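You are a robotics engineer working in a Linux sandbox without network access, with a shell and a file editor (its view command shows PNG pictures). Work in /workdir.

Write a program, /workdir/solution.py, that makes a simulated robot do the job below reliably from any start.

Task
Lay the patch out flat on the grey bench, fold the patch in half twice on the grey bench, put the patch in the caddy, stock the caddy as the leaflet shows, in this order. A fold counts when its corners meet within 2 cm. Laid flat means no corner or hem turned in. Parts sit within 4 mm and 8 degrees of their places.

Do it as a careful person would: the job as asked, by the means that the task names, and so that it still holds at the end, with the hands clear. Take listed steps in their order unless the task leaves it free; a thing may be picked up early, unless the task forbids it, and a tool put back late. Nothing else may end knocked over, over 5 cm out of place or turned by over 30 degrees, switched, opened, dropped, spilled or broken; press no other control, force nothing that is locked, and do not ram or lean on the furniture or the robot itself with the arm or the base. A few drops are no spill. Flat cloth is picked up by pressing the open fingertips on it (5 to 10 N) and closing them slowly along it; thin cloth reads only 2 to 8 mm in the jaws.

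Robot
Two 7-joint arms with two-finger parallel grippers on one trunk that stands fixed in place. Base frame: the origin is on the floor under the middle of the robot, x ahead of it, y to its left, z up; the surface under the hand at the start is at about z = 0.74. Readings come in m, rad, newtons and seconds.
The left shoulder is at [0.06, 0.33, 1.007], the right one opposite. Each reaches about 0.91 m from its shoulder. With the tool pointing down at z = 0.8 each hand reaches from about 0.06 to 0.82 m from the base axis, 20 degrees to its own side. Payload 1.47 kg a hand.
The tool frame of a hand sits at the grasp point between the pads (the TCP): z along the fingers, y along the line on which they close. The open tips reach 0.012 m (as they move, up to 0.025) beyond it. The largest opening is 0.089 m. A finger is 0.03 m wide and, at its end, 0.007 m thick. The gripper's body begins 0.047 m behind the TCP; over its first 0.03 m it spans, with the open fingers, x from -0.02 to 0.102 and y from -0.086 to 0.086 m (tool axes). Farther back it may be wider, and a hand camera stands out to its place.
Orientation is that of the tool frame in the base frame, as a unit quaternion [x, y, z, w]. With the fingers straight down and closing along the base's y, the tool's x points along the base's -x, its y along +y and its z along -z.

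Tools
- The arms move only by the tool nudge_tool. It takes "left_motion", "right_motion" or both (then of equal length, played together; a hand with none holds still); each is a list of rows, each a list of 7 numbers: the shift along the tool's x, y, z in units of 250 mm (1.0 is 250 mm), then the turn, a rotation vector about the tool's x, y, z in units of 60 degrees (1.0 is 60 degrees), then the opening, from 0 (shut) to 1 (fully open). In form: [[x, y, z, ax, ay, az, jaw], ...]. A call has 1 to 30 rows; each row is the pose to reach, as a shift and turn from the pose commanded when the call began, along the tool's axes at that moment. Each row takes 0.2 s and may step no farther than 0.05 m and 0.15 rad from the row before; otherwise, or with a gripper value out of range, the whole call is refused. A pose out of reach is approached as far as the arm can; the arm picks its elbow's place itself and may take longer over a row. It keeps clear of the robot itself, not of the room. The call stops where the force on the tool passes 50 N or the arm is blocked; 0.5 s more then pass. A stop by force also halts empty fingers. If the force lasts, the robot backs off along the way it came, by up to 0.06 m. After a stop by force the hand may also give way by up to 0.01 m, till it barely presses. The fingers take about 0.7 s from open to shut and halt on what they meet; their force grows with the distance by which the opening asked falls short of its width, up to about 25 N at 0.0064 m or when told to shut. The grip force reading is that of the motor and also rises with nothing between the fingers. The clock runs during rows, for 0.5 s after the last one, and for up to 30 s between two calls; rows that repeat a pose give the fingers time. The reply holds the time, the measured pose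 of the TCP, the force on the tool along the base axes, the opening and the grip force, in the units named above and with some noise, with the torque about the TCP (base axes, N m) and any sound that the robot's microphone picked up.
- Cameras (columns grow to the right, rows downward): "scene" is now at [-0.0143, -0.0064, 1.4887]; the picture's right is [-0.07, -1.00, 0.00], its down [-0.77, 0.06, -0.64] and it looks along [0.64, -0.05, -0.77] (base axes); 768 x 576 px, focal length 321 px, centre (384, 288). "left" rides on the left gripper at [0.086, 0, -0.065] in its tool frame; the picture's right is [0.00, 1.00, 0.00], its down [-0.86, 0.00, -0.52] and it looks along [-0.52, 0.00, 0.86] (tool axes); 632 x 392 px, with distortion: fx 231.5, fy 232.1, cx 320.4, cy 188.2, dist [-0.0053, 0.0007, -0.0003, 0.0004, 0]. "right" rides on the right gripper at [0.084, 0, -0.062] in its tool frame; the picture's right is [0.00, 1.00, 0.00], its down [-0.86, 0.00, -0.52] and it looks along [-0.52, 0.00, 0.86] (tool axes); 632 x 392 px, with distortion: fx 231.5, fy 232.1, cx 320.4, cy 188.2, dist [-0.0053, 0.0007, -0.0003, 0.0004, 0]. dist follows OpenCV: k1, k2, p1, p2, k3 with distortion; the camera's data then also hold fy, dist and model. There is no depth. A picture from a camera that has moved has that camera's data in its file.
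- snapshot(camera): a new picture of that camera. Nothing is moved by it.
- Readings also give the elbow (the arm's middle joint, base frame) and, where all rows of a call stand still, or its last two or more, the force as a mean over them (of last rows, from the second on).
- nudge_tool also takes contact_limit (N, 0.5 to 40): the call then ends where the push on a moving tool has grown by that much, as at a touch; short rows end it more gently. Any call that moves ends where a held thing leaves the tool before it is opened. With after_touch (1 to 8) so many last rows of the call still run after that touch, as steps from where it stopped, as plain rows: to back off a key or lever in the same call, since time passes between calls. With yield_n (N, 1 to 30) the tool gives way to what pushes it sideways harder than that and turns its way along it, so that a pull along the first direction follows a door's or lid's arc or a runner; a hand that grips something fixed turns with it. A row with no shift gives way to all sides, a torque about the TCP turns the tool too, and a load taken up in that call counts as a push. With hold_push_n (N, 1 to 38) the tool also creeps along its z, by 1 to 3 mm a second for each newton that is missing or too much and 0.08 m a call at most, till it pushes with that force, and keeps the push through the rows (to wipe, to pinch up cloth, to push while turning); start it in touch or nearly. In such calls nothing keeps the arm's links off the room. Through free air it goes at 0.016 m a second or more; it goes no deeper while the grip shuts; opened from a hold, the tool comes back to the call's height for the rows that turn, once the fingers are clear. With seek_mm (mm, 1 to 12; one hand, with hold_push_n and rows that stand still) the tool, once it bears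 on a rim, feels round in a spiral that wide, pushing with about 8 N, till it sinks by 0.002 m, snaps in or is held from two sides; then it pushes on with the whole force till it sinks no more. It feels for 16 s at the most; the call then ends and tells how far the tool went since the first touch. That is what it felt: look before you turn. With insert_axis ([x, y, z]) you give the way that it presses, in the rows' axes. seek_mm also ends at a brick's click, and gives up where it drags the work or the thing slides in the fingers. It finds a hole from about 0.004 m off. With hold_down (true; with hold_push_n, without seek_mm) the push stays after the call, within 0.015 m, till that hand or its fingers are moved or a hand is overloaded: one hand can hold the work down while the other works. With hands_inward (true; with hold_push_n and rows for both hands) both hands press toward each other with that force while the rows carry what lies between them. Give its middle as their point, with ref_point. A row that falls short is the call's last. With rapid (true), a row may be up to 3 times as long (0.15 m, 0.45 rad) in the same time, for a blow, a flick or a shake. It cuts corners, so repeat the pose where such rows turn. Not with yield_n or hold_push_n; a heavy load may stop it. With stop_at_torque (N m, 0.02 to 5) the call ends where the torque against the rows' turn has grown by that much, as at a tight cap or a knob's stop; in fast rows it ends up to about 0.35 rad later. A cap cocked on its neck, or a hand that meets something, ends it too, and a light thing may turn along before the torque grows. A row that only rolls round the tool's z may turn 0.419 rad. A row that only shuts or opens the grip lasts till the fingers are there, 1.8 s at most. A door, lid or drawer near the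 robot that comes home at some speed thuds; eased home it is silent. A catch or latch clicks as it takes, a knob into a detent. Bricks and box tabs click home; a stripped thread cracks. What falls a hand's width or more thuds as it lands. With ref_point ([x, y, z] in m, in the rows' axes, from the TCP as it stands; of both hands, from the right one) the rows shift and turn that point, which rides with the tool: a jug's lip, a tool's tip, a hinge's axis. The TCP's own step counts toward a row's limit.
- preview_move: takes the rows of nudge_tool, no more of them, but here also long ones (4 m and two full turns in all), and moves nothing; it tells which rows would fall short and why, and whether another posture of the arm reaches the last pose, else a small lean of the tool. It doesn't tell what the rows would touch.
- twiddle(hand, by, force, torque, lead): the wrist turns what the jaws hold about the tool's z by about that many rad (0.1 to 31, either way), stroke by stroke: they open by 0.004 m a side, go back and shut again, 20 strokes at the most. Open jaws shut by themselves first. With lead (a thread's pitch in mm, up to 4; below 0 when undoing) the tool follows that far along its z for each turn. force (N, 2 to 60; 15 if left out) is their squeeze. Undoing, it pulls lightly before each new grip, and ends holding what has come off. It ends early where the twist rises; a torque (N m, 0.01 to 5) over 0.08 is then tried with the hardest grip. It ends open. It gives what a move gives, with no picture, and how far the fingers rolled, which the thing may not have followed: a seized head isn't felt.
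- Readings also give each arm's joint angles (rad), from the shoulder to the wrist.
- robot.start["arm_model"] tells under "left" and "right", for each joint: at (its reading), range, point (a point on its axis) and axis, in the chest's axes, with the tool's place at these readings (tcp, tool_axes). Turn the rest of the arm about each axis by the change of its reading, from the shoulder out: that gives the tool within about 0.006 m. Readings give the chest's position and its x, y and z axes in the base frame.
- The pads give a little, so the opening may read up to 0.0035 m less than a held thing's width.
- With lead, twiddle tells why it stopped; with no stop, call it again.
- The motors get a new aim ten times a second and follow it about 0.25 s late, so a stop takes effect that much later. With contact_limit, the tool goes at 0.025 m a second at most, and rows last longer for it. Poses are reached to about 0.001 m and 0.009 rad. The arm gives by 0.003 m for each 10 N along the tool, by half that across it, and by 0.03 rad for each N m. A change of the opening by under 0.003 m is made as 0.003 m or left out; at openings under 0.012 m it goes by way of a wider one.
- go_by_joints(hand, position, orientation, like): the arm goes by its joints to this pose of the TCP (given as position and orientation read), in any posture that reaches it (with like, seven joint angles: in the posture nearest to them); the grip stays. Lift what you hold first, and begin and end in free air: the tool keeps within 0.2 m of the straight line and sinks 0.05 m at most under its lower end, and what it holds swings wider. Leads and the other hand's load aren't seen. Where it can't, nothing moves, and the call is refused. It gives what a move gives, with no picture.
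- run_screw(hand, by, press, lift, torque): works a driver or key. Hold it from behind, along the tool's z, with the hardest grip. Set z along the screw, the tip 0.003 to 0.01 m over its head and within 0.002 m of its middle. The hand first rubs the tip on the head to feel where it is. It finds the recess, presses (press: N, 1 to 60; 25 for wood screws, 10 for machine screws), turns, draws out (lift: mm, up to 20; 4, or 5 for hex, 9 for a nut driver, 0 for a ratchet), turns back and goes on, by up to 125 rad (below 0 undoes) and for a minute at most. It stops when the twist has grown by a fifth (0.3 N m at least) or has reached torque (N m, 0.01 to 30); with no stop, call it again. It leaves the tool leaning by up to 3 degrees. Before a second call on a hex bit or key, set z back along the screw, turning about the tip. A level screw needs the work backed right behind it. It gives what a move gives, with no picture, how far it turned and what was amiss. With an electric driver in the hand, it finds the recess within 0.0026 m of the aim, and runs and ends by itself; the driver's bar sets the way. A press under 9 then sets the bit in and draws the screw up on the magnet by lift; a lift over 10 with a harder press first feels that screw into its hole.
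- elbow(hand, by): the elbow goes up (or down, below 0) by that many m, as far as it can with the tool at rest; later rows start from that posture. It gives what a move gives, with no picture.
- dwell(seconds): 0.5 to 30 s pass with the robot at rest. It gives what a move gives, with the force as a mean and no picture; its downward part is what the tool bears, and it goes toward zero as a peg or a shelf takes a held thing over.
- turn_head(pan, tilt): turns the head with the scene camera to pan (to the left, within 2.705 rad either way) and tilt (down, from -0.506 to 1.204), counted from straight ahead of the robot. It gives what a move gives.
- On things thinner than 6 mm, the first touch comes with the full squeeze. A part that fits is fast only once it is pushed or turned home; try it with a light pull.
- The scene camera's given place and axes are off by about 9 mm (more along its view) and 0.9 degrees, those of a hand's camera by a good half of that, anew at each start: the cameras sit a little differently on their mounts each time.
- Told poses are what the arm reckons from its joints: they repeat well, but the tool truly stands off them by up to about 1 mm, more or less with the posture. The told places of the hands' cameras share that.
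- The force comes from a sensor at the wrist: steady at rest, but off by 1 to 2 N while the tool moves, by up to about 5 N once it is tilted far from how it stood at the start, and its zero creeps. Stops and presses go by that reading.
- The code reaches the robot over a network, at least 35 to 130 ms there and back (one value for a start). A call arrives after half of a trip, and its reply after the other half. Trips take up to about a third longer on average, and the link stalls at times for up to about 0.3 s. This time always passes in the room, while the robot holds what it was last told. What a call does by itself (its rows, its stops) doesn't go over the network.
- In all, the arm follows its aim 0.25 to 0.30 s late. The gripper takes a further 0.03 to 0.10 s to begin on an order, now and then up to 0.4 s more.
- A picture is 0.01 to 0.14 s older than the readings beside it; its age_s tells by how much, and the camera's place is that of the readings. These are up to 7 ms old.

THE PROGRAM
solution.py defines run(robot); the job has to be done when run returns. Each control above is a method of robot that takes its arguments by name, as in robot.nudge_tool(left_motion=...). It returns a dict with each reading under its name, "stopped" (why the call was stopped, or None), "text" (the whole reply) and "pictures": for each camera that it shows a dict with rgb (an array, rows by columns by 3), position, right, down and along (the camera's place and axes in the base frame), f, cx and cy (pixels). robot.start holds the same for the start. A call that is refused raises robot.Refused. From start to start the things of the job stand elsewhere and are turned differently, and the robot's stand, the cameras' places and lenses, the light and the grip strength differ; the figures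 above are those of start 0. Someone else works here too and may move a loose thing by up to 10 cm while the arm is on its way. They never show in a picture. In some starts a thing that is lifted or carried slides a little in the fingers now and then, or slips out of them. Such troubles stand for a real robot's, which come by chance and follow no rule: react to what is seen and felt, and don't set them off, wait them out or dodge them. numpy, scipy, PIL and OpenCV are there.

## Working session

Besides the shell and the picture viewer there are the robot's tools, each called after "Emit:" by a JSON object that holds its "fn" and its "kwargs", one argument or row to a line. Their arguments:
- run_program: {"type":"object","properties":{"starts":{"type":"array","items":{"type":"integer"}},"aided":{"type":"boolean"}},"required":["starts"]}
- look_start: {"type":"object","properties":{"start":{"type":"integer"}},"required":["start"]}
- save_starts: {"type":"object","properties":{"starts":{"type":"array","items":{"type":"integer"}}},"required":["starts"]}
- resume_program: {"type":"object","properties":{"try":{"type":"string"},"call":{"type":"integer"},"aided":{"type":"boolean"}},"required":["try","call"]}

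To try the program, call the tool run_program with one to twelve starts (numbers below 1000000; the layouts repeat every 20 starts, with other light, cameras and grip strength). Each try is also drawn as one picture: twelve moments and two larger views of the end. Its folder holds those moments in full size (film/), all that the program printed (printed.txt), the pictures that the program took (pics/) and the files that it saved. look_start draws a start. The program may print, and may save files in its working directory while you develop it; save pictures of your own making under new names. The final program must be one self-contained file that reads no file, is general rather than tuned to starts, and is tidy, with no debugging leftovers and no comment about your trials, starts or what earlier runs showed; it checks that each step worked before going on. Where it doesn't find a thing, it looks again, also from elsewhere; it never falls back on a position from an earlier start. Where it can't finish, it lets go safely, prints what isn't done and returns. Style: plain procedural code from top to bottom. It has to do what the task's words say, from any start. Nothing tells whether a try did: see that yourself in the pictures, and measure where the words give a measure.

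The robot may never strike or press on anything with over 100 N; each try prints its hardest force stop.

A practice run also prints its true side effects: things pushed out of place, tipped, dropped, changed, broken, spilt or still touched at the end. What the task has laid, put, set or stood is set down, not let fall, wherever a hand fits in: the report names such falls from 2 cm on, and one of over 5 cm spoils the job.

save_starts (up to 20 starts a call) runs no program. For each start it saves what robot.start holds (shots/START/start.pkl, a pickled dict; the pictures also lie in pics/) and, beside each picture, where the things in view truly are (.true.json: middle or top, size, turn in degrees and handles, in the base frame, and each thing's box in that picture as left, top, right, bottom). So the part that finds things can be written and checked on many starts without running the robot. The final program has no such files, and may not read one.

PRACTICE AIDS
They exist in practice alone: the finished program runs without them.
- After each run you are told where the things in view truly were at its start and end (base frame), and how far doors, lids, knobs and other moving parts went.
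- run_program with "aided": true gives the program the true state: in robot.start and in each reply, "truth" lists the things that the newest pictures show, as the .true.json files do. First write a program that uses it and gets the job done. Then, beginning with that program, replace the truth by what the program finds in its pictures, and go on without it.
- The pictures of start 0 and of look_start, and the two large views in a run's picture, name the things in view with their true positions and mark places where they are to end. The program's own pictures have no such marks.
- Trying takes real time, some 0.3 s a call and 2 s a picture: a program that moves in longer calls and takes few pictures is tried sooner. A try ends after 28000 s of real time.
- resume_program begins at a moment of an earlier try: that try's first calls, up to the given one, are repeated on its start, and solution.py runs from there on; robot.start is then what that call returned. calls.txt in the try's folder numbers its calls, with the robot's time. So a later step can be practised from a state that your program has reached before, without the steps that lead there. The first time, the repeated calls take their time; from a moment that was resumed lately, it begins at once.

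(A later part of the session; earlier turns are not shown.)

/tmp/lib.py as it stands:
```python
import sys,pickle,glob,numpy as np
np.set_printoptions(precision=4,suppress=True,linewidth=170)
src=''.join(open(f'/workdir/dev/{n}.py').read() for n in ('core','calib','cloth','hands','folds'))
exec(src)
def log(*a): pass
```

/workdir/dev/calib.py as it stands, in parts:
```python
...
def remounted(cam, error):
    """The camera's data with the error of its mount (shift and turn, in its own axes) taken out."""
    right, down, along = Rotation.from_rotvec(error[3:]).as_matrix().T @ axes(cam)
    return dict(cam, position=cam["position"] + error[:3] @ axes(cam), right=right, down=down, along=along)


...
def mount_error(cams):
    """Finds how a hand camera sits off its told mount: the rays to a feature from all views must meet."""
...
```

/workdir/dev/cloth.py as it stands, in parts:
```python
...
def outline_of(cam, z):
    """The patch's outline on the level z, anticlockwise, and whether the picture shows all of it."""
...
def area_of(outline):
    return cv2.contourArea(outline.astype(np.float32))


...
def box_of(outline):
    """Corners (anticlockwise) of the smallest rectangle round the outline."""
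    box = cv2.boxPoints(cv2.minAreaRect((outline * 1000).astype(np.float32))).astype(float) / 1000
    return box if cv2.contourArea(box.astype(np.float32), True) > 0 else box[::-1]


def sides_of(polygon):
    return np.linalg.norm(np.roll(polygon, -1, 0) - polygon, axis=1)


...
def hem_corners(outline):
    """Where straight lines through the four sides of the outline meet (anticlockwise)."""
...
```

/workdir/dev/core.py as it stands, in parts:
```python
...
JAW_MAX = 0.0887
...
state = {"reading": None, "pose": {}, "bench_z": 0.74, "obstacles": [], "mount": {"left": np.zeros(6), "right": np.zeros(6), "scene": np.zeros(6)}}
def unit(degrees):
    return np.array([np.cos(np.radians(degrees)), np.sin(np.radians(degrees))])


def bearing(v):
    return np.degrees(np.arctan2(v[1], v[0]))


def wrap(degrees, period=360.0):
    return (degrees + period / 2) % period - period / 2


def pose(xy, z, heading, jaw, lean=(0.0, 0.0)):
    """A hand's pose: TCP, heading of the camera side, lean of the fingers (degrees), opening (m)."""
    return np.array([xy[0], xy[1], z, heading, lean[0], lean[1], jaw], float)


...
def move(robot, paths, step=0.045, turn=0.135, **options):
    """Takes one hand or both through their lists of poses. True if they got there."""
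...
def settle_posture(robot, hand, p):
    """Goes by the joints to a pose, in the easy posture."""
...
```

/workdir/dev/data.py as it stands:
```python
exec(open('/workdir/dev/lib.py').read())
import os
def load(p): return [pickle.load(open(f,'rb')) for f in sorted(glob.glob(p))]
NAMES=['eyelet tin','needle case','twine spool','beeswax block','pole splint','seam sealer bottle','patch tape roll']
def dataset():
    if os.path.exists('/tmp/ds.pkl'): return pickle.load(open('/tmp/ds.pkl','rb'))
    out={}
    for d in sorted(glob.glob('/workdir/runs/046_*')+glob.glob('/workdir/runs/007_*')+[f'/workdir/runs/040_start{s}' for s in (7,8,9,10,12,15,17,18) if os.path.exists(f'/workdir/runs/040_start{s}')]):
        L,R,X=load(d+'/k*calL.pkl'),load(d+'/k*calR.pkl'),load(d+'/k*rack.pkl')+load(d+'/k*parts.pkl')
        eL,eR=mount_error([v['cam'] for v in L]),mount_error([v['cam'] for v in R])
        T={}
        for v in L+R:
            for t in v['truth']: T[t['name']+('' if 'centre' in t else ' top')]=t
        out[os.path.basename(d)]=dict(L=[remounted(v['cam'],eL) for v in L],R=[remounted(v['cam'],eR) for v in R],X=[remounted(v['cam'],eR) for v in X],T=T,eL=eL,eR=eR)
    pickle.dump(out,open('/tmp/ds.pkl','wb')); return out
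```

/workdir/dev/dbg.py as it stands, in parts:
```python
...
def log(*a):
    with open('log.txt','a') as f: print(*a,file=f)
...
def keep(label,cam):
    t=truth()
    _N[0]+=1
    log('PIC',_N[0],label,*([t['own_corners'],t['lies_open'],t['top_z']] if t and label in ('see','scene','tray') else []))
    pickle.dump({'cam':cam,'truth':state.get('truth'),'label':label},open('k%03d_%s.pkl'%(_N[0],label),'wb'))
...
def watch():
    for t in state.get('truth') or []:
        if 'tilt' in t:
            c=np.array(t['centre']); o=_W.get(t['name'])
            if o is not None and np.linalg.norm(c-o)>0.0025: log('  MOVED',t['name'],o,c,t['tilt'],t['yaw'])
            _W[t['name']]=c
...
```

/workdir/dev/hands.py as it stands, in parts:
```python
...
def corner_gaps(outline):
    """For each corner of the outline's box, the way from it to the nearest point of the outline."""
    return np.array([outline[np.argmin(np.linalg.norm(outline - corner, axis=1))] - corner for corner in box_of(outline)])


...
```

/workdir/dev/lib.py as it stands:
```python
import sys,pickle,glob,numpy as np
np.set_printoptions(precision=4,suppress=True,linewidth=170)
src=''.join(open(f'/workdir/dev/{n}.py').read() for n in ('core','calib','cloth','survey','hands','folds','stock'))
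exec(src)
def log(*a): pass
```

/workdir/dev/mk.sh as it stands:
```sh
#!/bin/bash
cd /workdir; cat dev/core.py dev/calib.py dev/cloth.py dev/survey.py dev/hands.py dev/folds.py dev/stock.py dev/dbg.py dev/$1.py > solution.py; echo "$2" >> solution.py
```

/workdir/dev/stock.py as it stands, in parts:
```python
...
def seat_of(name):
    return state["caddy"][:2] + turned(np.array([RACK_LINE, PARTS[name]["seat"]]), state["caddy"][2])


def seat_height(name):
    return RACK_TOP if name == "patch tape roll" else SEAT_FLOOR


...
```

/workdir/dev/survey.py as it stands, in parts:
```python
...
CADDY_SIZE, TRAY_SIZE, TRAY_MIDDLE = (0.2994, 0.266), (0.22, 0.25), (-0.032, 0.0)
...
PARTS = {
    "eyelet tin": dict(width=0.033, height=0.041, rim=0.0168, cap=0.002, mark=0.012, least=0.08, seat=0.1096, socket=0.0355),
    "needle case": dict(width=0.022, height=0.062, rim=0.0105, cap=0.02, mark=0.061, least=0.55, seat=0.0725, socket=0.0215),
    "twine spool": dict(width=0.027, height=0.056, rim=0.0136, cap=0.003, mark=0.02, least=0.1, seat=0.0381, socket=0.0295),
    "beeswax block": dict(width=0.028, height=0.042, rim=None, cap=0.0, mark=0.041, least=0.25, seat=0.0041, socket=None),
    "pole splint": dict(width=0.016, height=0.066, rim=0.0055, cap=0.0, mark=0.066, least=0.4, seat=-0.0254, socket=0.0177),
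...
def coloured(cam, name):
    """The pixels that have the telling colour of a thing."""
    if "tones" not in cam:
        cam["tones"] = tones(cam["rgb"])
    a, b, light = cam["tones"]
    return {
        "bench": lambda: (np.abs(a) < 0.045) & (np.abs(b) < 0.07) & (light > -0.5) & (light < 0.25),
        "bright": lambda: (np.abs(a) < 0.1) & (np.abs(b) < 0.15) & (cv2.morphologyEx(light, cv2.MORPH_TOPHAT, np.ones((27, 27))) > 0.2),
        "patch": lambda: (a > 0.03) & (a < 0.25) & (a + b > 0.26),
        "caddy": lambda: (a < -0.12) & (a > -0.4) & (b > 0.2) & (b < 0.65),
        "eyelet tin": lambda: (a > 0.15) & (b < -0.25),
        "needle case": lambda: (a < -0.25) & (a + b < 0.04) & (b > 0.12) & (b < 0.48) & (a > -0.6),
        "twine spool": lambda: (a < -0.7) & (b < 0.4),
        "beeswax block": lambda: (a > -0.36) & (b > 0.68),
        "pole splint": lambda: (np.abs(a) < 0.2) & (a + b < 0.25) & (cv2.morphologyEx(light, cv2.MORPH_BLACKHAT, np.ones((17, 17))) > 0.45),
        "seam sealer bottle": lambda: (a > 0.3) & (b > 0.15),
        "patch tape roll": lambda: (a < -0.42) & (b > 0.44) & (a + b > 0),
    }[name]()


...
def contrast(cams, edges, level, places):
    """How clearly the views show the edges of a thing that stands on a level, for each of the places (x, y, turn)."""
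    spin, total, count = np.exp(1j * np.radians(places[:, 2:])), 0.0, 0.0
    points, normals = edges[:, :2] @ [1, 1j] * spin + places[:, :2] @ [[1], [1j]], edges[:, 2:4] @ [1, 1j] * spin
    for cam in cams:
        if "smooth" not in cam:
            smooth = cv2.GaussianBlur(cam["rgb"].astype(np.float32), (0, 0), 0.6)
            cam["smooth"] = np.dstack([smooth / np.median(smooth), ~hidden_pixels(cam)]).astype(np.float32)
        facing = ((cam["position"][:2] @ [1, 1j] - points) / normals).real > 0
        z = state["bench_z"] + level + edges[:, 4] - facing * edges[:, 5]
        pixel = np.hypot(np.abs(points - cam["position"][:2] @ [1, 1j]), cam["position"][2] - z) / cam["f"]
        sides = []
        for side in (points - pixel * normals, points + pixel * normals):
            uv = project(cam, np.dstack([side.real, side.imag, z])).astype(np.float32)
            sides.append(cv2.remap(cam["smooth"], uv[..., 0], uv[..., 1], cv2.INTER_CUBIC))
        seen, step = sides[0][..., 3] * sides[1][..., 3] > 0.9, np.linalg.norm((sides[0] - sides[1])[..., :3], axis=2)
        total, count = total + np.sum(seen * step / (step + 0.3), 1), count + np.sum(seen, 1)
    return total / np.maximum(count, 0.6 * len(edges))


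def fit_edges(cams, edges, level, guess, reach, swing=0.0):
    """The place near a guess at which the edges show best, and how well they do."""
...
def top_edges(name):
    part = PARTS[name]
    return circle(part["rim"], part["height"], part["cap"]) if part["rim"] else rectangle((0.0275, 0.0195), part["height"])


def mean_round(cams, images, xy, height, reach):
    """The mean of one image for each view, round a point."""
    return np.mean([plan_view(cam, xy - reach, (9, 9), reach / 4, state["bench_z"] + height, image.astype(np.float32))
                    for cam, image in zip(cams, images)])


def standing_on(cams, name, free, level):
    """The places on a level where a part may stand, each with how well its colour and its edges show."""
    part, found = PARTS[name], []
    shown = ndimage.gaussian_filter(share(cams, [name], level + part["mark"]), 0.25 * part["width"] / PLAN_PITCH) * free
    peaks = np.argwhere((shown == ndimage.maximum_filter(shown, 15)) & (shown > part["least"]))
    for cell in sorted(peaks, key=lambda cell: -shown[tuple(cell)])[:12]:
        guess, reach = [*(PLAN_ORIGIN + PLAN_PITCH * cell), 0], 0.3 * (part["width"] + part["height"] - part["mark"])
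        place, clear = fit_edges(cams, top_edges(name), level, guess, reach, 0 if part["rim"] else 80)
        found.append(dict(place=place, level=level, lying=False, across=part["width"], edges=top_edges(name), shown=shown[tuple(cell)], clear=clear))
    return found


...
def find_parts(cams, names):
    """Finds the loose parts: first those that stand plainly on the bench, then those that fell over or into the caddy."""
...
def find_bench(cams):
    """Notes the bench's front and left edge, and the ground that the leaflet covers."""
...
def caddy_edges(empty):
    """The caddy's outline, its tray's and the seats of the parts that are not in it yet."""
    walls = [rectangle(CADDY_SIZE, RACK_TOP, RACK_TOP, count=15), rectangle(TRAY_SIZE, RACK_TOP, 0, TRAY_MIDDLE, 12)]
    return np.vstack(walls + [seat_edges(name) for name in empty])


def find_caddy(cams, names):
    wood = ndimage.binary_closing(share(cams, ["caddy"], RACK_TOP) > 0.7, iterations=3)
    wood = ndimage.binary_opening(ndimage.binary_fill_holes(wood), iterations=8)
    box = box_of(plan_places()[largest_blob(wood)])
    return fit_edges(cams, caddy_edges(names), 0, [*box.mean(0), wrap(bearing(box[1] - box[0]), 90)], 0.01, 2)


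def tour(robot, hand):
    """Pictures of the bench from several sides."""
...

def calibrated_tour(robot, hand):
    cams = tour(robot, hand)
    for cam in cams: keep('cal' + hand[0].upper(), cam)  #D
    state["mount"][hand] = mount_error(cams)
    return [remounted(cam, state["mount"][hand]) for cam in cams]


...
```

```bash
cd /workdir/dev; cat /tmp/std.txt; cat > /tmp/t3.py <<'E'
exec(open('/workdir/dev/data.py').read())
import collections
D=collections.defaultdict(list)
for d in sorted(glob.glob('/workdir/runs/04[89]_*')):
    for v in load(d+'/k*done.pkl'):
        T={t['name']:t for t in v['truth'] if 'centre' in t}; cam=v['cam']
        cad,cl=fit_edges([cam],caddy_edges([]),0,[*T['caddy']['centre'][:2],wrap(T['caddy']['yaw'],90)],.005,1.5); state['caddy']=cad
        for n in NAMES:
            if np.linalg.norm(seat_of(n)-cam['position'][:2]-[0,.086])>.02: 
                if not (NAMES.index(n)>0 and np.linalg.norm(seat_of(NAMES[NAMES.index(n)-1])-cam['position'][:2]-[0,.086])<.02): continue
            true=n in T and np.linalg.norm(np.array(T[n]['centre'][:2])-seat_of(n))<.005
            place,clear=fit_edges([cam],top_edges(n),seat_height(n),[*seat_of(n),cad[2]],.008)
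            sh=mean_round([cam],[coloured(cam,n)],place[:2],seat_height(n)+max(PARTS[n]['mark'],.022),PARTS[n]['width']/2)
            D[n,bool(true)].append((clear,sh,np.linalg.norm(place[:2]-seat_of(n))))
for k in sorted(D): a=np.array(D[k]); print(k,len(a),'clear',a[:,0].min().round(2),a[:,0].max().round(2),'shown',a[:,1].min().round(2),a[:,1].max().round(2),'off',a[:,2].max().round(4))
E
python3 /tmp/t3.py
```

```text
('beeswax block', False) 16 clear 0.53 0.7 shown 0.0 0.05 off 0.0083
('beeswax block', True) 15 clear 0.55 0.7 shown 0.53 0.73 off 0.0025
('eyelet tin', True) 16 clear 0.45 0.52 shown 0.0 0.03 off 0.0014
('needle case', False) 16 clear 0.39 0.46 shown 0.0 0.04 off 0.0066
('needle case', True) 16 clear 0.57 0.65 shown 0.45 0.65 off 0.0015
('patch tape roll', False) 19 clear 0.23 0.42 shown 0.0 0.57 off 0.0088
('patch tape roll', True) 10 clear 0.66 0.74 shown 0.27 0.54 off 0.002
('pole splint', False) 15 clear 0.38 0.48 shown 0.0 0.0 off 0.0095
('pole splint', True) 17 clear 0.77 0.84 shown 0.1 0.21 off 0.0017
('seam sealer bottle', False) 17 clear 0.28 0.36 shown 0.0 0.0 off 0.0073
('seam sealer bottle', True) 14 clear 0.61 0.7 shown 0.27 0.33 off 0.0019
('twine spool', False) 16 clear 0.31 0.38 shown 0.0 0.0 off 0.0099
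('twine spool', True) 16 clear 0.67 0.79 shown 0.29 0.43 off 0.0028
```

```bash
cd /workdir/dev; sed -i "s/max(PARTS\[n\]\['mark'\],.022),PARTS\[n\]\['width'\]\/2)/PARTS[n]['mark']+.005,PARTS[n]['width']*.7)/" /tmp/t3.py; echo "for k in D:
    if not k[1]: print(k,[np.round(x,3) for x in D[k] if x[0]>.36 and x[1]>.02 and x[2]<.004])" >> /tmp/t3.py; python3 /tmp/t3.py; python3 km.py /tmp/m.png 2 1 ../runs/049_start100/k018_done.pkl ../runs/049_start102/k018_done.pkl 2>&1 | tail -1; cat /tmp/std.txt
```

```text
('beeswax block', False) 16 clear 0.53 0.7 shown 0.0 0.06 off 0.0083
('beeswax block', True) 15 clear 0.55 0.7 shown 0.25 0.37 off 0.0025
('eyelet tin', True) 16 clear 0.45 0.52 shown 0.0 0.01 off 0.0014
('needle case', False) 16 clear 0.39 0.46 shown 0.0 0.01 off 0.0066
('needle case', True) 16 clear 0.57 0.65 shown 0.2 0.32 off 0.0015
('patch tape roll', False) 19 clear 0.23 0.42 shown 0.0 0.38 off 0.0088
('patch tape roll', True) 10 clear 0.66 0.74 shown 0.21 0.33 off 0.002
('pole splint', False) 15 clear 0.38 0.48 shown 0.0 0.0 off 0.0095
('pole splint', True) 17 clear 0.77 0.84 shown 0.04 0.12 off 0.0017
('seam sealer bottle', False) 17 clear 0.28 0.36 shown 0.0 0.0 off 0.0073
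('seam sealer bottle', True) 14 clear 0.61 0.7 shown 0.13 0.16 off 0.0019
('twine spool', False) 16 clear 0.31 0.38 shown 0.0 0.0 off 0.0099
('twine spool', True) 16 clear 0.67 0.79 shown 0.12 0.21 off 0.0028
('needle case', False) []
('twine spool', False) []
('beeswax block', False) []
('pole splint', False) []
('seam sealer bottle', False) []
('patch tape roll', False) []
FileNotFoundError: [Errno 2] No such file or directory: '../runs/049_start102/k018_done.pkl'
s/046_start0 caddy [1.4 1.4] 0.74 4s | None| 2 0.90 0.71| 1 0.72 0.83| 0 0.92 0.73| 0 0.64 0.83| 1 0.44 0.70| 2 0.52 0.83
s/046_start1 caddy [-0.3  0.9] 0.7 2s | 2 0.20 0.69| 1 0.88 0.66| 1 0.45 0.79| 0 0.84 0.70| 0 0.56 0.82| 1 0.42 0.72| 1 0.37 0.78
/046_start11 caddy [2.5 0.8] 0.72 4s | 0 0.41 0.55| 1 0.89 0.69| 1 0.58 0.80| 1 0.25 0.73| 1 0.59 0.83| 1 0.59 0.76| 2 0.27 0.80
/046_start13 caddy [-2.3 -1.1] 0.74 3s | 3 0.36 0.56| 2 0.87 0.70| 2 0.49 0.83| 3 0.92 0.73| 2 0.63 0.87| 2 0.66 0.78| 1 0.59 0.83
/046_start14 caddy [-0.7  2.2] 0.69 2s | 1 0.67 0.55| 0 0.87 0.66| 1 0.15 0.82| 1 0.76 0.71| 1 0.61 0.82| 1 0.57 0.70| 1 0.55 0.80
/046_start16 caddy [1.5 1.5] 0.69 2s | 1 0.34 0.55| 0 0.81 0.57| 1 0.57 0.82| 1 0.78 0.72| 0 0.60 0.85| 1 0.53 0.71| 0 0.65 0.82
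/046_start19 caddy [-0.3  1. ] 0.72 2s | 1 0.73 0.62| 0 0.83 0.66| 1 0.78 0.81| 1 0.78 0.71| 1 0.60 0.85| 0 0.53 0.72| 2 0.73 0.79
s/046_start2 caddy [-0.1  0.8] 0.73 4s | 1 0.19 0.76| 0 0.89 0.72| 1 0.68 0.83| 1 0.82 0.73| 0 0.63 0.85| 1 0.59 0.69| LY9 0.47 0.56
s/046_start3 caddy [0.6 0.3] 0.74 2s | 0 0.35 0.65| 1 0.86 0.65| 1 0.59 0.78| 0 0.85 0.73| 0 0.61 0.84| 1 0.61 0.76| 1 0.40 0.81
s/046_start4 caddy [-0.   1.2] 0.73 4s | 1 0.77 0.59| 0 0.91 0.74| 0 0.87 0.82| 0 0.73 0.74| 1 0.63 0.85| 1 0.56 0.72| LY7 0.45 0.54
s/046_start5 caddy [1. 0.] 0.7 4s | 0 0.30 0.54| 1 0.87 0.64| 1 0.18 0.79| 1 0.76 0.69| 1 0.54 0.81| 1 0.55 0.70| 1 0.63 0.78
s/046_start6 caddy [-0.   0.2] 0.73 4s | 1 0.17 0.69| 0 0.80 0.52| 0 0.26 0.84| 1 0.85 0.73| 0 0.55 0.82| 1 0.52 0.72| 0 0.57 0.81
048_start101 caddy [-1.3 -3.4] 0.73 2s | 2 0.25 0.68| 4 0.88 0.74| 2 0.49 0.84| 4 0.86 0.74| 3 0.63 0.88| 4 0.44 0.72| 3 0.35 0.83
048_start104 caddy [ 0.9 -0.6] 0.7 3s | 1 0.77 0.59| 0 0.89 0.73| 0 0.86 0.80| 1 0.72 0.72| 1 0.56 0.82| 1 0.51 0.69| 1 0.63 0.79
048_start113 caddy [0.3 0.8] 0.69 4s | 2 0.27 0.52| 1 0.86 0.63| 1 0.40 0.78| 1 0.89 0.69| 1 0.54 0.81| 1 0.63 0.74| 1 0.55 0.78
048_start119 caddy [-1.4  0.4] 0.67 4s | 2 0.73 0.58| 1 0.82 0.62| 2 0.79 0.78| 2 0.56 0.65| 1 0.55 0.80| 1 0.49 0.70| 13 0.63 0.47
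049_start100 caddy [-0.2 -0.2] 0.7 4s | None| 0 0.88 0.68| 0 0.65 0.80| 1 0.90 0.69| 1 0.56 0.80| 0 0.48 0.69| 1 0.63 0.78
049_start102 caddy [-0.2  0.6] 0.71 2s | 1 0.20 0.70| 0 0.89 0.73| 1 0.65 0.82| 0 0.78 0.71| 1 0.58 0.84| 1 0.57 0.68| 2 0.67 0.78
049_start103 caddy [-0.6 -1.3] 0.73 2s | 2 0.37 0.58| 1 0.85 0.67| 2 0.57 0.81| 1 0.86 0.72| 1 0.63 0.85| 2 0.61 0.77| 1 0.36 0.81
049_start105 caddy [0.9 0.6] 0.7 6s | 0 0.28 0.54| 1 0.88 0.67| 1 0.20 0.74| 1 0.51 0.65| 1 0.60 0.84| 1 0.57 0.72| 12 0.35 0.45
049_start106 caddy [ 0.5 -1.5] 0.72 4s | 1 0.21 0.75| 1 0.83 0.53| 1 0.27 0.83| 1 0.85 0.72| 1 0.59 0.82| 1 0.53 0.72| 2 0.59 0.82
049_start107 caddy [0.4 0.6] 0.71 2s | 1 0.43 0.55| 0 0.86 0.64| 1 0.25 0.81| 1 0.78 0.71| 1 0.56 0.82| 0 0.54 0.70| 1 0.60 0.80
049_start108 caddy [-0.   1.9] 0.73 2s | 0 0.63 0.58| 1 0.86 0.67| 1 0.32 0.84| 1 0.91 0.74| 1 0.61 0.85| 0 0.54 0.76| 2 0.60 0.80
049_start110 caddy [-0.3  0.3] 0.75 2s | 1 0.45 0.58| 2 0.84 0.56| 1 0.43 0.84| 1 0.75 0.76| 0 0.65 0.88| 1 0.56 0.77| 1 0.58 0.85
049_start111 caddy [0.1 0.6] 0.72 2s | 1 0.35 0.69| 1 0.89 0.73| 1 0.56 0.82| 1 0.76 0.73| 1 0.55 0.85| 1 0.60 0.76| 1 0.36 0.80
049_start112 caddy [-0.3  1.6] 0.68 2s | 0 0.25 0.65| 1 0.84 0.58| 1 0.40 0.79| 0 0.69 0.68| 1 0.51 0.80| 1 0.55 0.71| 1 0.56 0.78
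049_start114 caddy [-0.9  2. ] 0.72 2s | 1 0.70 0.59| 1 0.89 0.66| 1 0.19 0.84| 1 0.77 0.73| 1 0.64 0.84| 0 0.59 0.73| 1 0.56 0.81
049_start124 caddy [1.  0.2] 0.71 2s | 1 0.78 0.58| 1 0.84 0.72| 1 0.88 0.80| 1 0.75 0.71| 1 0.58 0.83| 2 0.54 0.68| 1 0.64 0.78
050_start120 caddy [0.2 0.6] 0.74 3s | None| 1 0.90 0.72| 1 0.72 0.82| 0 0.90 0.70| 1 0.63 0.84| 1 0.51 0.73| 1 0.54 0.81
050_start122 caddy [0.3 1.3] 0.74 4s | 1 0.20 0.76| 2 0.90 0.73| 1 0.69 0.83| 1 0.81 0.72| 1 0.63 0.86| 1 0.60 0.70| LY9 0.48 0.55
050_start125 caddy [2.  2.2] 0.74 2s | 2 0.29 0.60| 1 0.88 0.71| 2 0.22 0.84| 1 0.62 0.75| 1 0.64 0.87| 1 0.58 0.75| 0 0.61 0.83
050_start129 caddy [-0.  0.] 0.68 4s | 1 0.65 0.54| 1 0.88 0.67| 1 0.57 0.78| 0 0.83 0.67| 1 0.52 0.77| 1 0.42 0.63| 1 0.42 0.76
050_start131 caddy [-0.5  1.8] 0.67 2s | 1 0.38 0.70| 1 0.88 0.70| 1 0.54 0.80| 1 0.77 0.70| 1 0.55 0.80| 2 0.58 0.73| 1 0.40 0.77
050_start136 caddy [0.5 0.8] 0.72 4s | 1 0.36 0.53| 0 0.83 0.55| 0 0.54 0.81| 0 0.73 0.71| 0 0.61 0.84| 0 0.52 0.71| 0 0.64 0.80
```

View /tmp/m.png

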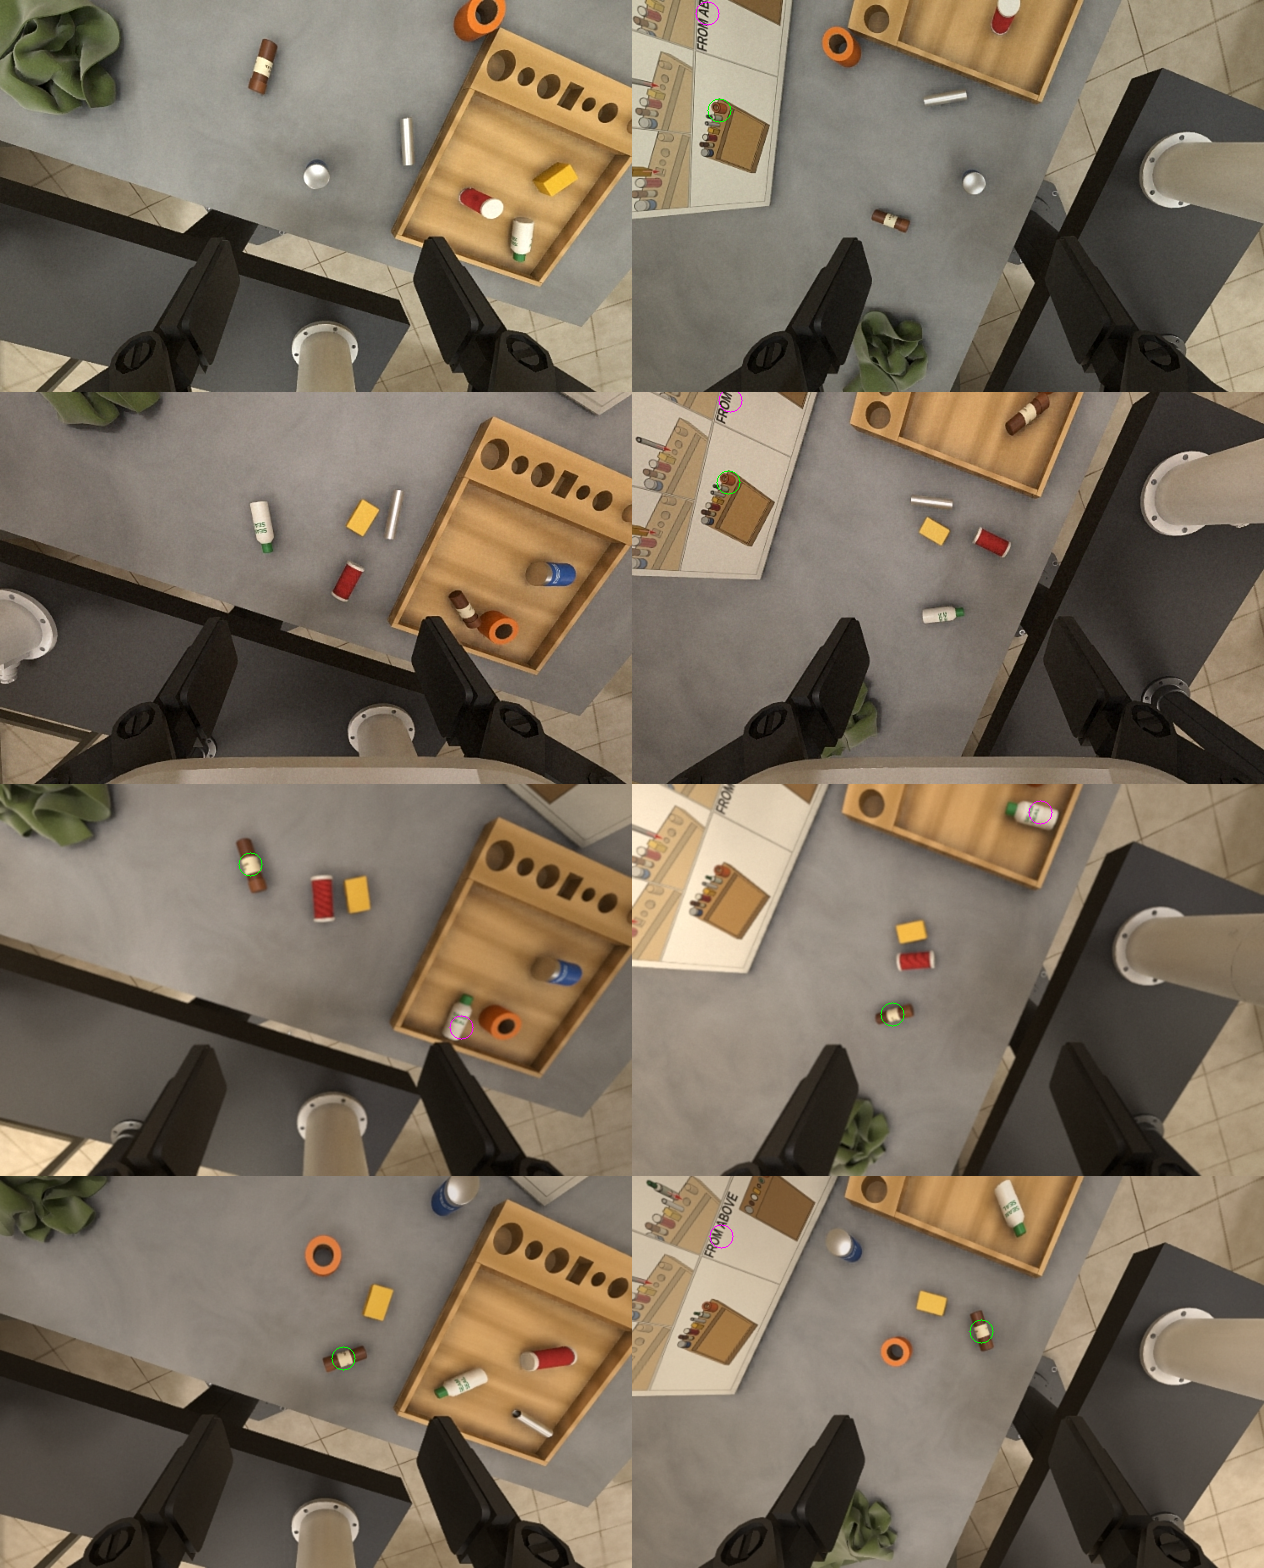

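```bash
cd /workdir/dev; python3 - <<'E'
s=open('survey.py').read()
s=s.replace('0.3 * (part["width"] + part["height"] - part["mark"])','0.45 * part["width"] + 0.2 * (part["height"] - part["mark"])')
s=s.replace('''        "bright": lambda: (np.abs(a) < 0.1)''','''        "metal": lambda: (np.abs(a) < 0.12) & (np.abs(b) < 0.18),
        "bright": lambda: (np.abs(a) < 0.1)''')
a=s.index('def calibrated_tour')
s=s[:a]+'''def look_round(robot, calibrate=False):
    """Pictures of the whole bench from both hands. The first time, they also calibrate the hands' cameras."""
    cams = []
    for hand in ("left", "right"):
        views = tour(robot, hand)
        for cam in views: keep('cal' + hand[0].upper() if calibrate else 'lost', cam); watch()  #D
        if calibrate:
            state["mount"][hand] = mount_error(views)
            views = [remounted(cam, state["mount"][hand]) for cam in views]
        cams += views
        if calibrate:
            find_bench(cams)
        if hand == "left":
            move(robot, {"left": [pose([0.35, 0.55], 1.06, 0, 0.06)]})
    return cams


def survey(robot, names, calibrate=False):
    """Notes where the caddy and these loose parts stand. Gives the pictures."""
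    settle_posture(robot, "right", pose([0.33, -0.42], 1.05, 20, JAW_MAX))
    settle_posture(robot, "left", pose([0.35, 0.25], 1.08, 0, JAW_MAX))
    cams = look_round(robot, calibrate)
    state["caddy"] = find_caddy(cams, names)[0]
    state["parts"] = find_parts(cams, names)
    log('SURVEY', state['front'], state['caddy'].round(4), *[(k[:6], v['place'].round(3).tolist(), v['level'], v['lying']) for k, v in state['parts'].items()])  #D
    return cams


def note_free_bench():
    """Notes the parts as obstacles, and from where on to the left the bench is free."""
    state["obstacles"] = [(found["place"][:2], PARTS[name]["width"] / 2, PARTS[name]["height"]) for name, found in state["parts"].items()]
    ends = [place[1] + (0.07 if top > 0.06 else 0.055) for place, _, top in state["obstacles"]]
    limit = max(ends + [state["leaflet"][:, 1].max(initial=0) + 0.05, 0.0])
    state["limit"] = max(limit, min(limit + 0.02, 0.08))
'''
open('survey.py','w').write(s)
E
sed -i "s/sh=mean_round.*/sh=mean_round([cam],[coloured(cam,'metal' if n=='eyelet tin' else n)],place[:2],seat_height(n)+PARTS[n]['height'],PARTS[n]['width']*.4) if n!='twine spool' else mean_round([cam],[coloured(cam,'metal')],place[:2],seat_height(n)+PARTS[n]['height'],PARTS[n]['width']*.4)/" /tmp/t3.py; python3 /tmp/t3.py
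```

```text
('beeswax block', False) 16 clear 0.53 0.7 shown 0.0 0.13 off 0.0083
('beeswax block', True) 15 clear 0.55 0.7 shown 0.76 0.9 off 0.0025
('eyelet tin', True) 16 clear 0.45 0.52 shown 0.83 0.98 off 0.0014
('needle case', False) 16 clear 0.39 0.46 shown 0.0 0.04 off 0.0066
('needle case', True) 16 clear 0.57 0.65 shown 0.63 0.91 off 0.0015
('patch tape roll', False) 19 clear 0.23 0.42 shown 0.0 0.71 off 0.0088
('patch tape roll', True) 10 clear 0.66 0.74 shown 0.34 0.68 off 0.002
('pole splint', False) 15 clear 0.38 0.48 shown 0.0 0.0 off 0.0095
('pole splint', True) 17 clear 0.77 0.84 shown 0.12 0.33 off 0.0017
('seam sealer bottle', False) 17 clear 0.28 0.36 shown 0.0 0.0 off 0.0073
('seam sealer bottle', True) 14 clear 0.61 0.7 shown 0.38 0.42 off 0.0019
('twine spool', False) 16 clear 0.31 0.38 shown 0.0 0.0 off 0.0099
('twine spool', True) 16 clear 0.67 0.79 shown 0.94 0.95 off 0.0028
('needle case', False) [array([0.443, 0.037, 0.004])]
('twine spool', False) []
('beeswax block', False) []
('pole splint', False) []
('seam sealer bottle', False) []
('patch tape roll', False) []
```

```bash
cd /workdir/dev; for s in 3 14 13; do grep -h "GAPS\|FOLD" ../runs/046_start$s/log.txt | cut -c1-170 | head -12; echo; done; ls ../runs/046_start3 | grep -n "see\|scene\|tray" | tail -12 | tr '\n' ' '
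```

```text
FOLD0 box [0.335 0.313 0.335 0.313] area 0.1014 hems [0.33  0.308 0.329 0.31 ] gaps [0.011 0.007 0.01  0.005]
FOLD1 [0.5082 0.0124] [0.52   0.3209] [[0.679, 0.008, 0.741], [0.35, 0.025, 0.759], [0.354, 0.332, 0.741], [0.684, 0.317, 0.741]]
GAPS hang [[-14, 7, 4], [-3, 313, 3], [-3, 309, 1]] max 313 pairs 16 0.06 0.953
GAPS drawn [[5, 9, 20], [2, 318, 1], [1, 315, 0]] max 318 pairs 22 0.49 0.764
GAPS fold1 [[5, 10, 20], [2, 318, 1], [1, 315, 0]] max 318 pairs 23 0.5 0.761
GAPS turned [[-9, 6, 20], [-316, 6, 1], [-314, 5, 0]] max 316 pairs 23 0.51 0.761
FOLD2 scene error [[0.0107, 0.0158], [0.0102, 0.0095]]
GAPS slide [-0.0645  0.0016] -0.6 [[0.3525, 0.2201], [0.3585, 0.3839]] [[0.667, 0.218, 0.741], [0.658, 0.224, 0.761], [0.351, 0.224, 0.742], [0.353, 0.223, 0.741]] 0.2910
GAPS slide [ 0.0002 -0.0005] 0.2 [[0.2887, 0.22], [0.2929, 0.3826]] [[0.604, 0.222, 0.741], [0.595, 0.227, 0.761], [0.296, 0.222, 0.722], [0.299, 0.222, 0.721]] 0.2910000
GAPS hang [[20, -1, 18], [-16, 16, 281], [-13, 23, 276]] max 282 pairs 27 0.1 0.981
GAPS true [[0.392, 0.198, 0.742], [0.401, 0.191, 0.741], [0.54, 0.222, 0.872], [0.543, 0.228, 0.867]] free [[0.3895, 0.1972], [0.38, 0.3519]] [[0.1008, -0.0228], [0.0871,
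GAPS fold2 [[11, -9, -1], [0, -7, 7], [4, -2, 3]] max 14 pairs 14 0.26 0.761

FOLD0 box [0.336 0.314 0.336 0.314] area 0.1019 hems [0.331 0.308 0.331 0.308] gaps [0.007 0.007 0.007 0.009]
FOLD1 [0.5345 0.0435] [0.547  0.3511] [[0.697, 0.033, 0.741], [0.367, 0.045, 0.741], [0.379, 0.353, 0.741], [0.71, 0.345, 0.741]]
GAPS hang [[-1, -15, -4], [17, 297, -4], [57, 289, 28]] max 313 pairs 52 0.09 0.952
GAPS drawn [[0, -10, 3], [-2, 305, -2], [25, 314, -2]] max 325 pairs 28 0.48 0.763
GAPS fold1 [[0, -10, 3], [-3, 305, -2], [25, 314, -2]] max 325 pairs 29 0.51 0.76
GAPS turned [[11, -1, 2], [-303, -6, -2], [-313, 21, -2]] max 325 pairs 29 0.51 0.759
FOLD2 scene error [[0.0242, 0.0023], [0.022, 0.0032]]
GAPS slide [-0.0628  0.003 ] 0.9 [[0.3467, 0.2143], [0.361, 0.3799]] [[0.659, 0.221, 0.743], [0.67, 0.22, 0.745], [0.356, 0.215, 0.741], [0.346, 0.242, 0.741]] 0.29100000
GAPS slide [-0.0008  0.0004] -0.2 [[0.2828, 0.2202], [0.3009, 0.3867]] [[0.596, 0.221, 0.743], [0.606, 0.22, 0.745], [0.301, 0.222, 0.723], [0.3, 0.248, 0.714]] 0.2910000
GAPS hang [[-49, -67, 30], [-36, -72, 320], [-33, 123, 214]] max 330 pairs 222 0.09 0.983
GAPS true [[0.34, 0.301, 0.741], [0.364, 0.221, 0.741], [0.55, 0.224, 0.872], [0.532, 0.421, 0.774]] free [[0.3538, 0.2188], [0.3589, 0.41]] [[0.071, -0.0014], [0.058, 0.
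GAPS fold2 [[28, -80, 0], [21, -64, 0], [112, 117, 13]] max 215 pairs 162 0.3 0.766

FOLD0 box [0.341 0.316 0.341 0.316] area 0.1025 hems [0.329 0.311 0.332 0.308] gaps [0.005 0.011 0.009 0.01 ]
FOLD1 [0.4421 0.1336] [0.4293 0.4638] [[0.594, 0.139, 0.741], [0.583, 0.473, 0.741], [0.271, 0.464, 0.744], [0.286, 0.136, 0.75]]
GAPS hang [[9, 326, -25], [0, 341, -25], [3, 12, -34]] max 342 pairs 36 0.08 0.951
GAPS drawn [[-13, 335, -2], [-11, 348, -1], [-25, 17, 2]] max 348 pairs 30 0.5 0.763
GAPS fold1 [[-13, 335, -2], [-11, 348, -1], [-25, 17, 2]] max 348 pairs 30 0.51 0.754
GAPS turned [[-333, 25, -4], [-345, 28, -2], [-21, -23, 1]] max 346 pairs 31 0.52 0.754
FOLD2 scene error [[0.0013, 0.0095], [0.0008, 0.0085]]
GAPS slide [-0.0447  0.0134] -7.9 [[0.2229, 0.2901], [0.2517, 0.4514]] [[0.57, 0.276, 0.747], [0.237, 0.301, 0.743], [0.225, 0.304, 0.745], [0.549, 0.253, 0.748]] 0.19099
GAPS slide [-0.0005  0.0002] -0.4 [[0.1883, 0.28], [0.1946, 0.4426]] [[0.535, 0.311, 0.747], [0.203, 0.292, 0.737], [0.19, 0.293, 0.734], [0.518, 0.286, 0.748]] 0.1909999
GAPS hang [[-23, -47, 311], [-48, -50, 313], [-13, -50, 20]] max 321 pairs 55 0.09 0.978
GAPS true [[0.236, 0.318, 0.741], [0.461, 0.294, 0.865], [0.436, 0.292, 0.867], [0.265, 0.277, 0.744]] free [[0.2643, 0.2714], [0.2533, 0.4335]] [[0.0759, -0.0086], [0.05
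GAPS fold2 [[48, -34, 6], [26, -33, 8], [31, -41, 1]] max 59 pairs 51 0.28 0.774

29:k026_see.pkl 30:k027_see.pkl 31:k028_see.pkl 32:k029_see.pkl 33:k030_see.pkl 34:k031_see.pkl 35:k032_scene.pkl 36:k033_see.pkl 37:k034_scene.pkl 38:k035_see.pkl 39:k036_see.pkl 40:k037_tray.pkl 
```

```bash
cd /workdir/dev; cat > /tmp/t4.py <<'E'
exec(open('/workdir/dev/data.py').read())
R=[]
for f in sorted(glob.glob('/workdir/runs/04[06]_*/k*see.pkl')+glob.glob('/workdir/runs/030_*/k*see.pkl')):
    v=pickle.load(open(f,'rb')); t=[t for t in v['truth'] if t['name']=='patch']
    if not t or t[0]['lies_open']<.93: continue
    t=t[0]; o,w=outline_of(v['cam'],.743)
    H=hem_corners(o); C=np.array(t['own_corners']); B=box_of(o)
    for k,h in enumerate(H):
        c=C[np.argmin(np.linalg.norm(C[:,:2]-h,axis=1))]
        way=unit(bearing(h-H[k-2]))
        R.append((f[14:],k,1000*(h@way-(o@way).max()),1000*np.linalg.norm(corner_gaps(o),axis=1)[np.argmin(np.linalg.norm(B-h,axis=1))],1000*(h-c[:2])@way,1000*(c[2]-.741),t['lies_open'],area_of(o)))
pickle.dump(R,open('/tmp/R.pkl','wb'))
A=np.array([r[2:] for r in R])
import matplotlib; matplotlib.use('Agg'); import matplotlib.pyplot as P
fig,ax=P.subplots(1,2,figsize=(14,6))
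for k in (0,1):
    s=ax[k].scatter(A[:,k],A[:,2],c=A[:,3],cmap='jet',vmin=0,vmax=20,s=14); ax[k].set_xlim(-6,25); ax[k].set_ylim(-8,40); ax[k].grid(); ax[k].set_xlabel(['hem gap','box gap'][k]); ax[k].set_ylabel('true inset')
P.colorbar(s); P.savefig('/tmp/m.png',dpi=70)
E
python3 /tmp/t4.py || python3 - <<'E'
import pickle,numpy as np
R=pickle.load(open('/tmp/R.pkl','rb')); A=np.array([r[2:] for r in R])
cls=np.where((A[:,2]<5)&(A[:,3]<5),'flat',np.where(A[:,3]>=8,'up',np.where(A[:,2]>=8,'in','mid')))
for c in ('flat','mid','up','in'):
    a=A[cls==c]; print(c,len(a),'hem',np.percentile(a[:,0],[0,5,25,50,75,95,100]).round(1),'box',np.percentile(a[:,1],[0,5,25,50,75,95,100]).round(1))
for r,c in zip(R,cls):
    if c in('up','in') and r[3]<14: print(c,r[0],np.round(r[2:],2))
E
```

```text
flat 271 hem [-2.2  0.   2.   3.3  5.   7.9 11.6] box [ 1.9  3.9  5.7  7.1  8.8 13.6 36.8]
mid 19 hem [-2.2 -2.1  1.3  6.2  9.  11.9 13. ] box [ 3.   3.   5.6  8.7 12.1 18.7 19.9]
up 32 hem [-1.5  0.4  2.1  6.3 15.2 29.  30. ] box [ 2.7  3.3  6.7 10.8 20.  33.  37.3]
in 14 hem [ 4.   7.6 13.1 16.2 30.3 31.6 31.8] box [15.8 15.8 19.8 26.8 39.6 46.1 51.1]
up 030_start13/k007_see.pkl [ 7.3  12.91 15.35 18.    0.99  0.1 ]
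up 030_start17/k005_see.pkl [ 4.41  6.29  5.89 14.    0.98  0.1 ]
up 030_start6/k007_see.pkl [ 3.81  6.7   8.43 15.    0.98  0.1 ]
up 040_start0/k018_see.pkl [2.17 5.2  1.11 9.   0.94 0.1 ]
up 040_start0/k019_see.pkl [1.42 5.53 0.44 8.   0.99 0.1 ]
up 040_start1/k019_see.pkl [ 6.59 10.31  6.07 13.    0.97  0.1 ]
up 040_start1/k020_see.pkl [ 3.81  6.61  3.76 14.    0.99  0.1 ]
up 040_start1/k021_see.pkl [ 0.43  7.01 -0.91 10.    0.98  0.1 ]
up 040_start1/k022_see.pkl [ 1.21  9.05  0.66 12.    0.99  0.1 ]
up 040_start4/k020_see.pkl [ 0.35  4.39 -0.95 11.    0.99  0.1 ]
up 040_start4/k021_see.pkl [-1.47  3.04 -1.14 11.    0.99  0.1 ]
up 040_start6/k017_see.pkl [ 3.55  2.75  3.63 11.    0.97  0.1 ]
up 046_start1/k018_see.pkl [ 2.    3.57  1.87 10.    0.96  0.1 ]
up 046_start1/k019_see.pkl [5.15 9.19 3.45 9.   0.96 0.1 ]
up 046_start1/k020_see.pkl [ 6.33  8.18  4.54 10.    0.97  0.1 ]
up 046_start1/k021_see.pkl [ 7.96 11.41  6.12  9.    0.96  0.1 ]
up 046_start13/k022_see.pkl [ 1.19 10.74  2.46  9.    0.98  0.1 ]
up 046_start3/k029_see.pkl [ 7.35 10.89  7.96 18.    0.99  0.1 ]
up 046_start6/k024_see.pkl [ 0.66  6.78  0.58 12.    1.    0.1 ]Traceback (most recent call last):
  File "/tmp/t4.py", line 14, in <module>
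    import matplotlib; matplotlib.use('Agg'); import matplotlib.pyplot as P
    ^^^^^^^^^^^^^^^^^
ModuleNotFoundError: No module named 'matplotlib'
```

```bash
cd /workdir/dev; cat > /tmp/t5.py <<'E'
exec(open('/workdir/dev/data.py').read())
for f in sorted(glob.glob('/workdir/runs/04[0-6]_*/k*tray.pkl')):
    v=pickle.load(open(f,'rb')); T={t['name']:t for t in v['truth']}
    if 'patch' not in T: continue
    C=np.array(T['patch']['own_corners']); o,w=outline_of(v['cam'],.755)
    if o is None: print(f,None); continue
    tray=np.array(T['caddy']['centre'][:2])+TRAY_MIDDLE
    print(f[14:27],w,'max %3.0f'%(1000*np.linalg.norm(C[:,None]-C[None],axis=2).max()),T['patch']['lies_open'],T['patch']['top_z'],'box',sides_of(box_of(o))[:2].round(3),'area %.4f'%area_of(o),'gaps',np.linalg.norm(corner_gaps(o),axis=1).round(3),'room',(np.array(TRAY_SIZE)/2-np.abs(o-tray).max(0)).round(3))
E
python3 /tmp/t5.py; python3 km.py /tmp/m.png 5 0.8 crop=170,20,470,290 ../runs/046_*/k*tray.pkl
```

```text
040_start0/k0 False max 398 0.42 0.793 box [0.146 0.292] area 0.0263 gaps [0.098 0.011 0.032 0.042] room [ 0.01  -0.115]
040_start1/k0 True max 243 0.23 0.805 box [0.162 0.243] area 0.0235 gaps [0.018 0.11  0.021 0.031] room [-0.016  0.   ]
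040_start10/k True max  20 0.25 0.771 box [0.164 0.15 ] area 0.0228 gaps [0.012 0.004 0.005 0.006] room [0.029 0.039]
/workdir/runs/040_start13/k035_tray.pkl None
040_start14/k True max 224 0.27 0.813 box [0.152 0.256] area 0.0272 gaps [0.011 0.067 0.025 0.042] room [ 0.007 -0.025]
040_start17/k True max  15 0.26 0.767 box [0.163 0.157] area 0.0240 gaps [0.012 0.007 0.005 0.004] room [0.03  0.037]
040_start3/k0 True max 131 0.22 0.786 box [0.141 0.202] area 0.0215 gaps [0.025 0.042 0.023 0.028] room [0.025 0.026]
/workdir/runs/040_start4/k034_tray.pkl None
040_start6/k0 True max   7 0.25 0.768 box [0.162 0.152] area 0.0231 gaps [0.011 0.004 0.003 0.006] room [0.023 0.028]
040_start9/k0 True max   8 0.25 0.768 box [0.161 0.172] area 0.0261 gaps [0.005 0.002 0.005 0.013] room [0.028 0.025]
044_start7/k0 True max  11 0.24 0.776 box [0.178 0.165] area 0.0263 gaps [0.041 0.008 0.003 0.006] room [0.022 0.025]
046_start0/k0 True max   7 0.26 0.761 box [0.149 0.159] area 0.0225 gaps [0.006 0.002 0.005 0.007] room [0.024 0.041]
046_start1/k0 True max  14 0.27 0.762 box [0.157 0.17 ] area 0.0254 gaps [0.006 0.003 0.007 0.004] room [0.027 0.031]
046_start14/k True max  18 0.26 0.766 box [0.161 0.171] area 0.0260 gaps [0.01  0.003 0.007 0.011] room [0.025 0.027]
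046_start16/k True max   8 0.26 0.765 box [0.166 0.161] area 0.0254 gaps [0.009 0.004 0.003 0.006] room [0.02  0.034]
046_start19/k True max  20 0.26 0.764 box [0.151 0.171] area 0.0243 gaps [0.006 0.003 0.009 0.015] room [0.031 0.033]
046_start2/k0 True max  18 0.26 0.765 box [0.163 0.17 ] area 0.0261 gaps [0.008 0.005 0.003 0.003] room [0.02  0.037]
046_start3/k0 True max  16 0.26 0.766 box [0.157 0.167] area 0.0253 gaps [0.005 0.003 0.005 0.005] room [0.026 0.031]
046_start4/k0 True max  10 0.26 0.768 box [0.154 0.157] area 0.0227 gaps [0.004 0.006 0.006 0.003] room [0.025 0.044]
046_start5/k0 True max  11 0.26 0.764 box [0.161 0.164] area 0.0235 gaps [0.016 0.002 0.006 0.021] room [0.022 0.034]
046_start6/k0 True max  18 0.26 0.769 box [0.164 0.15 ] area 0.0236 gaps [0.005 0.007 0.004 0.003] room [0.028 0.041]
```

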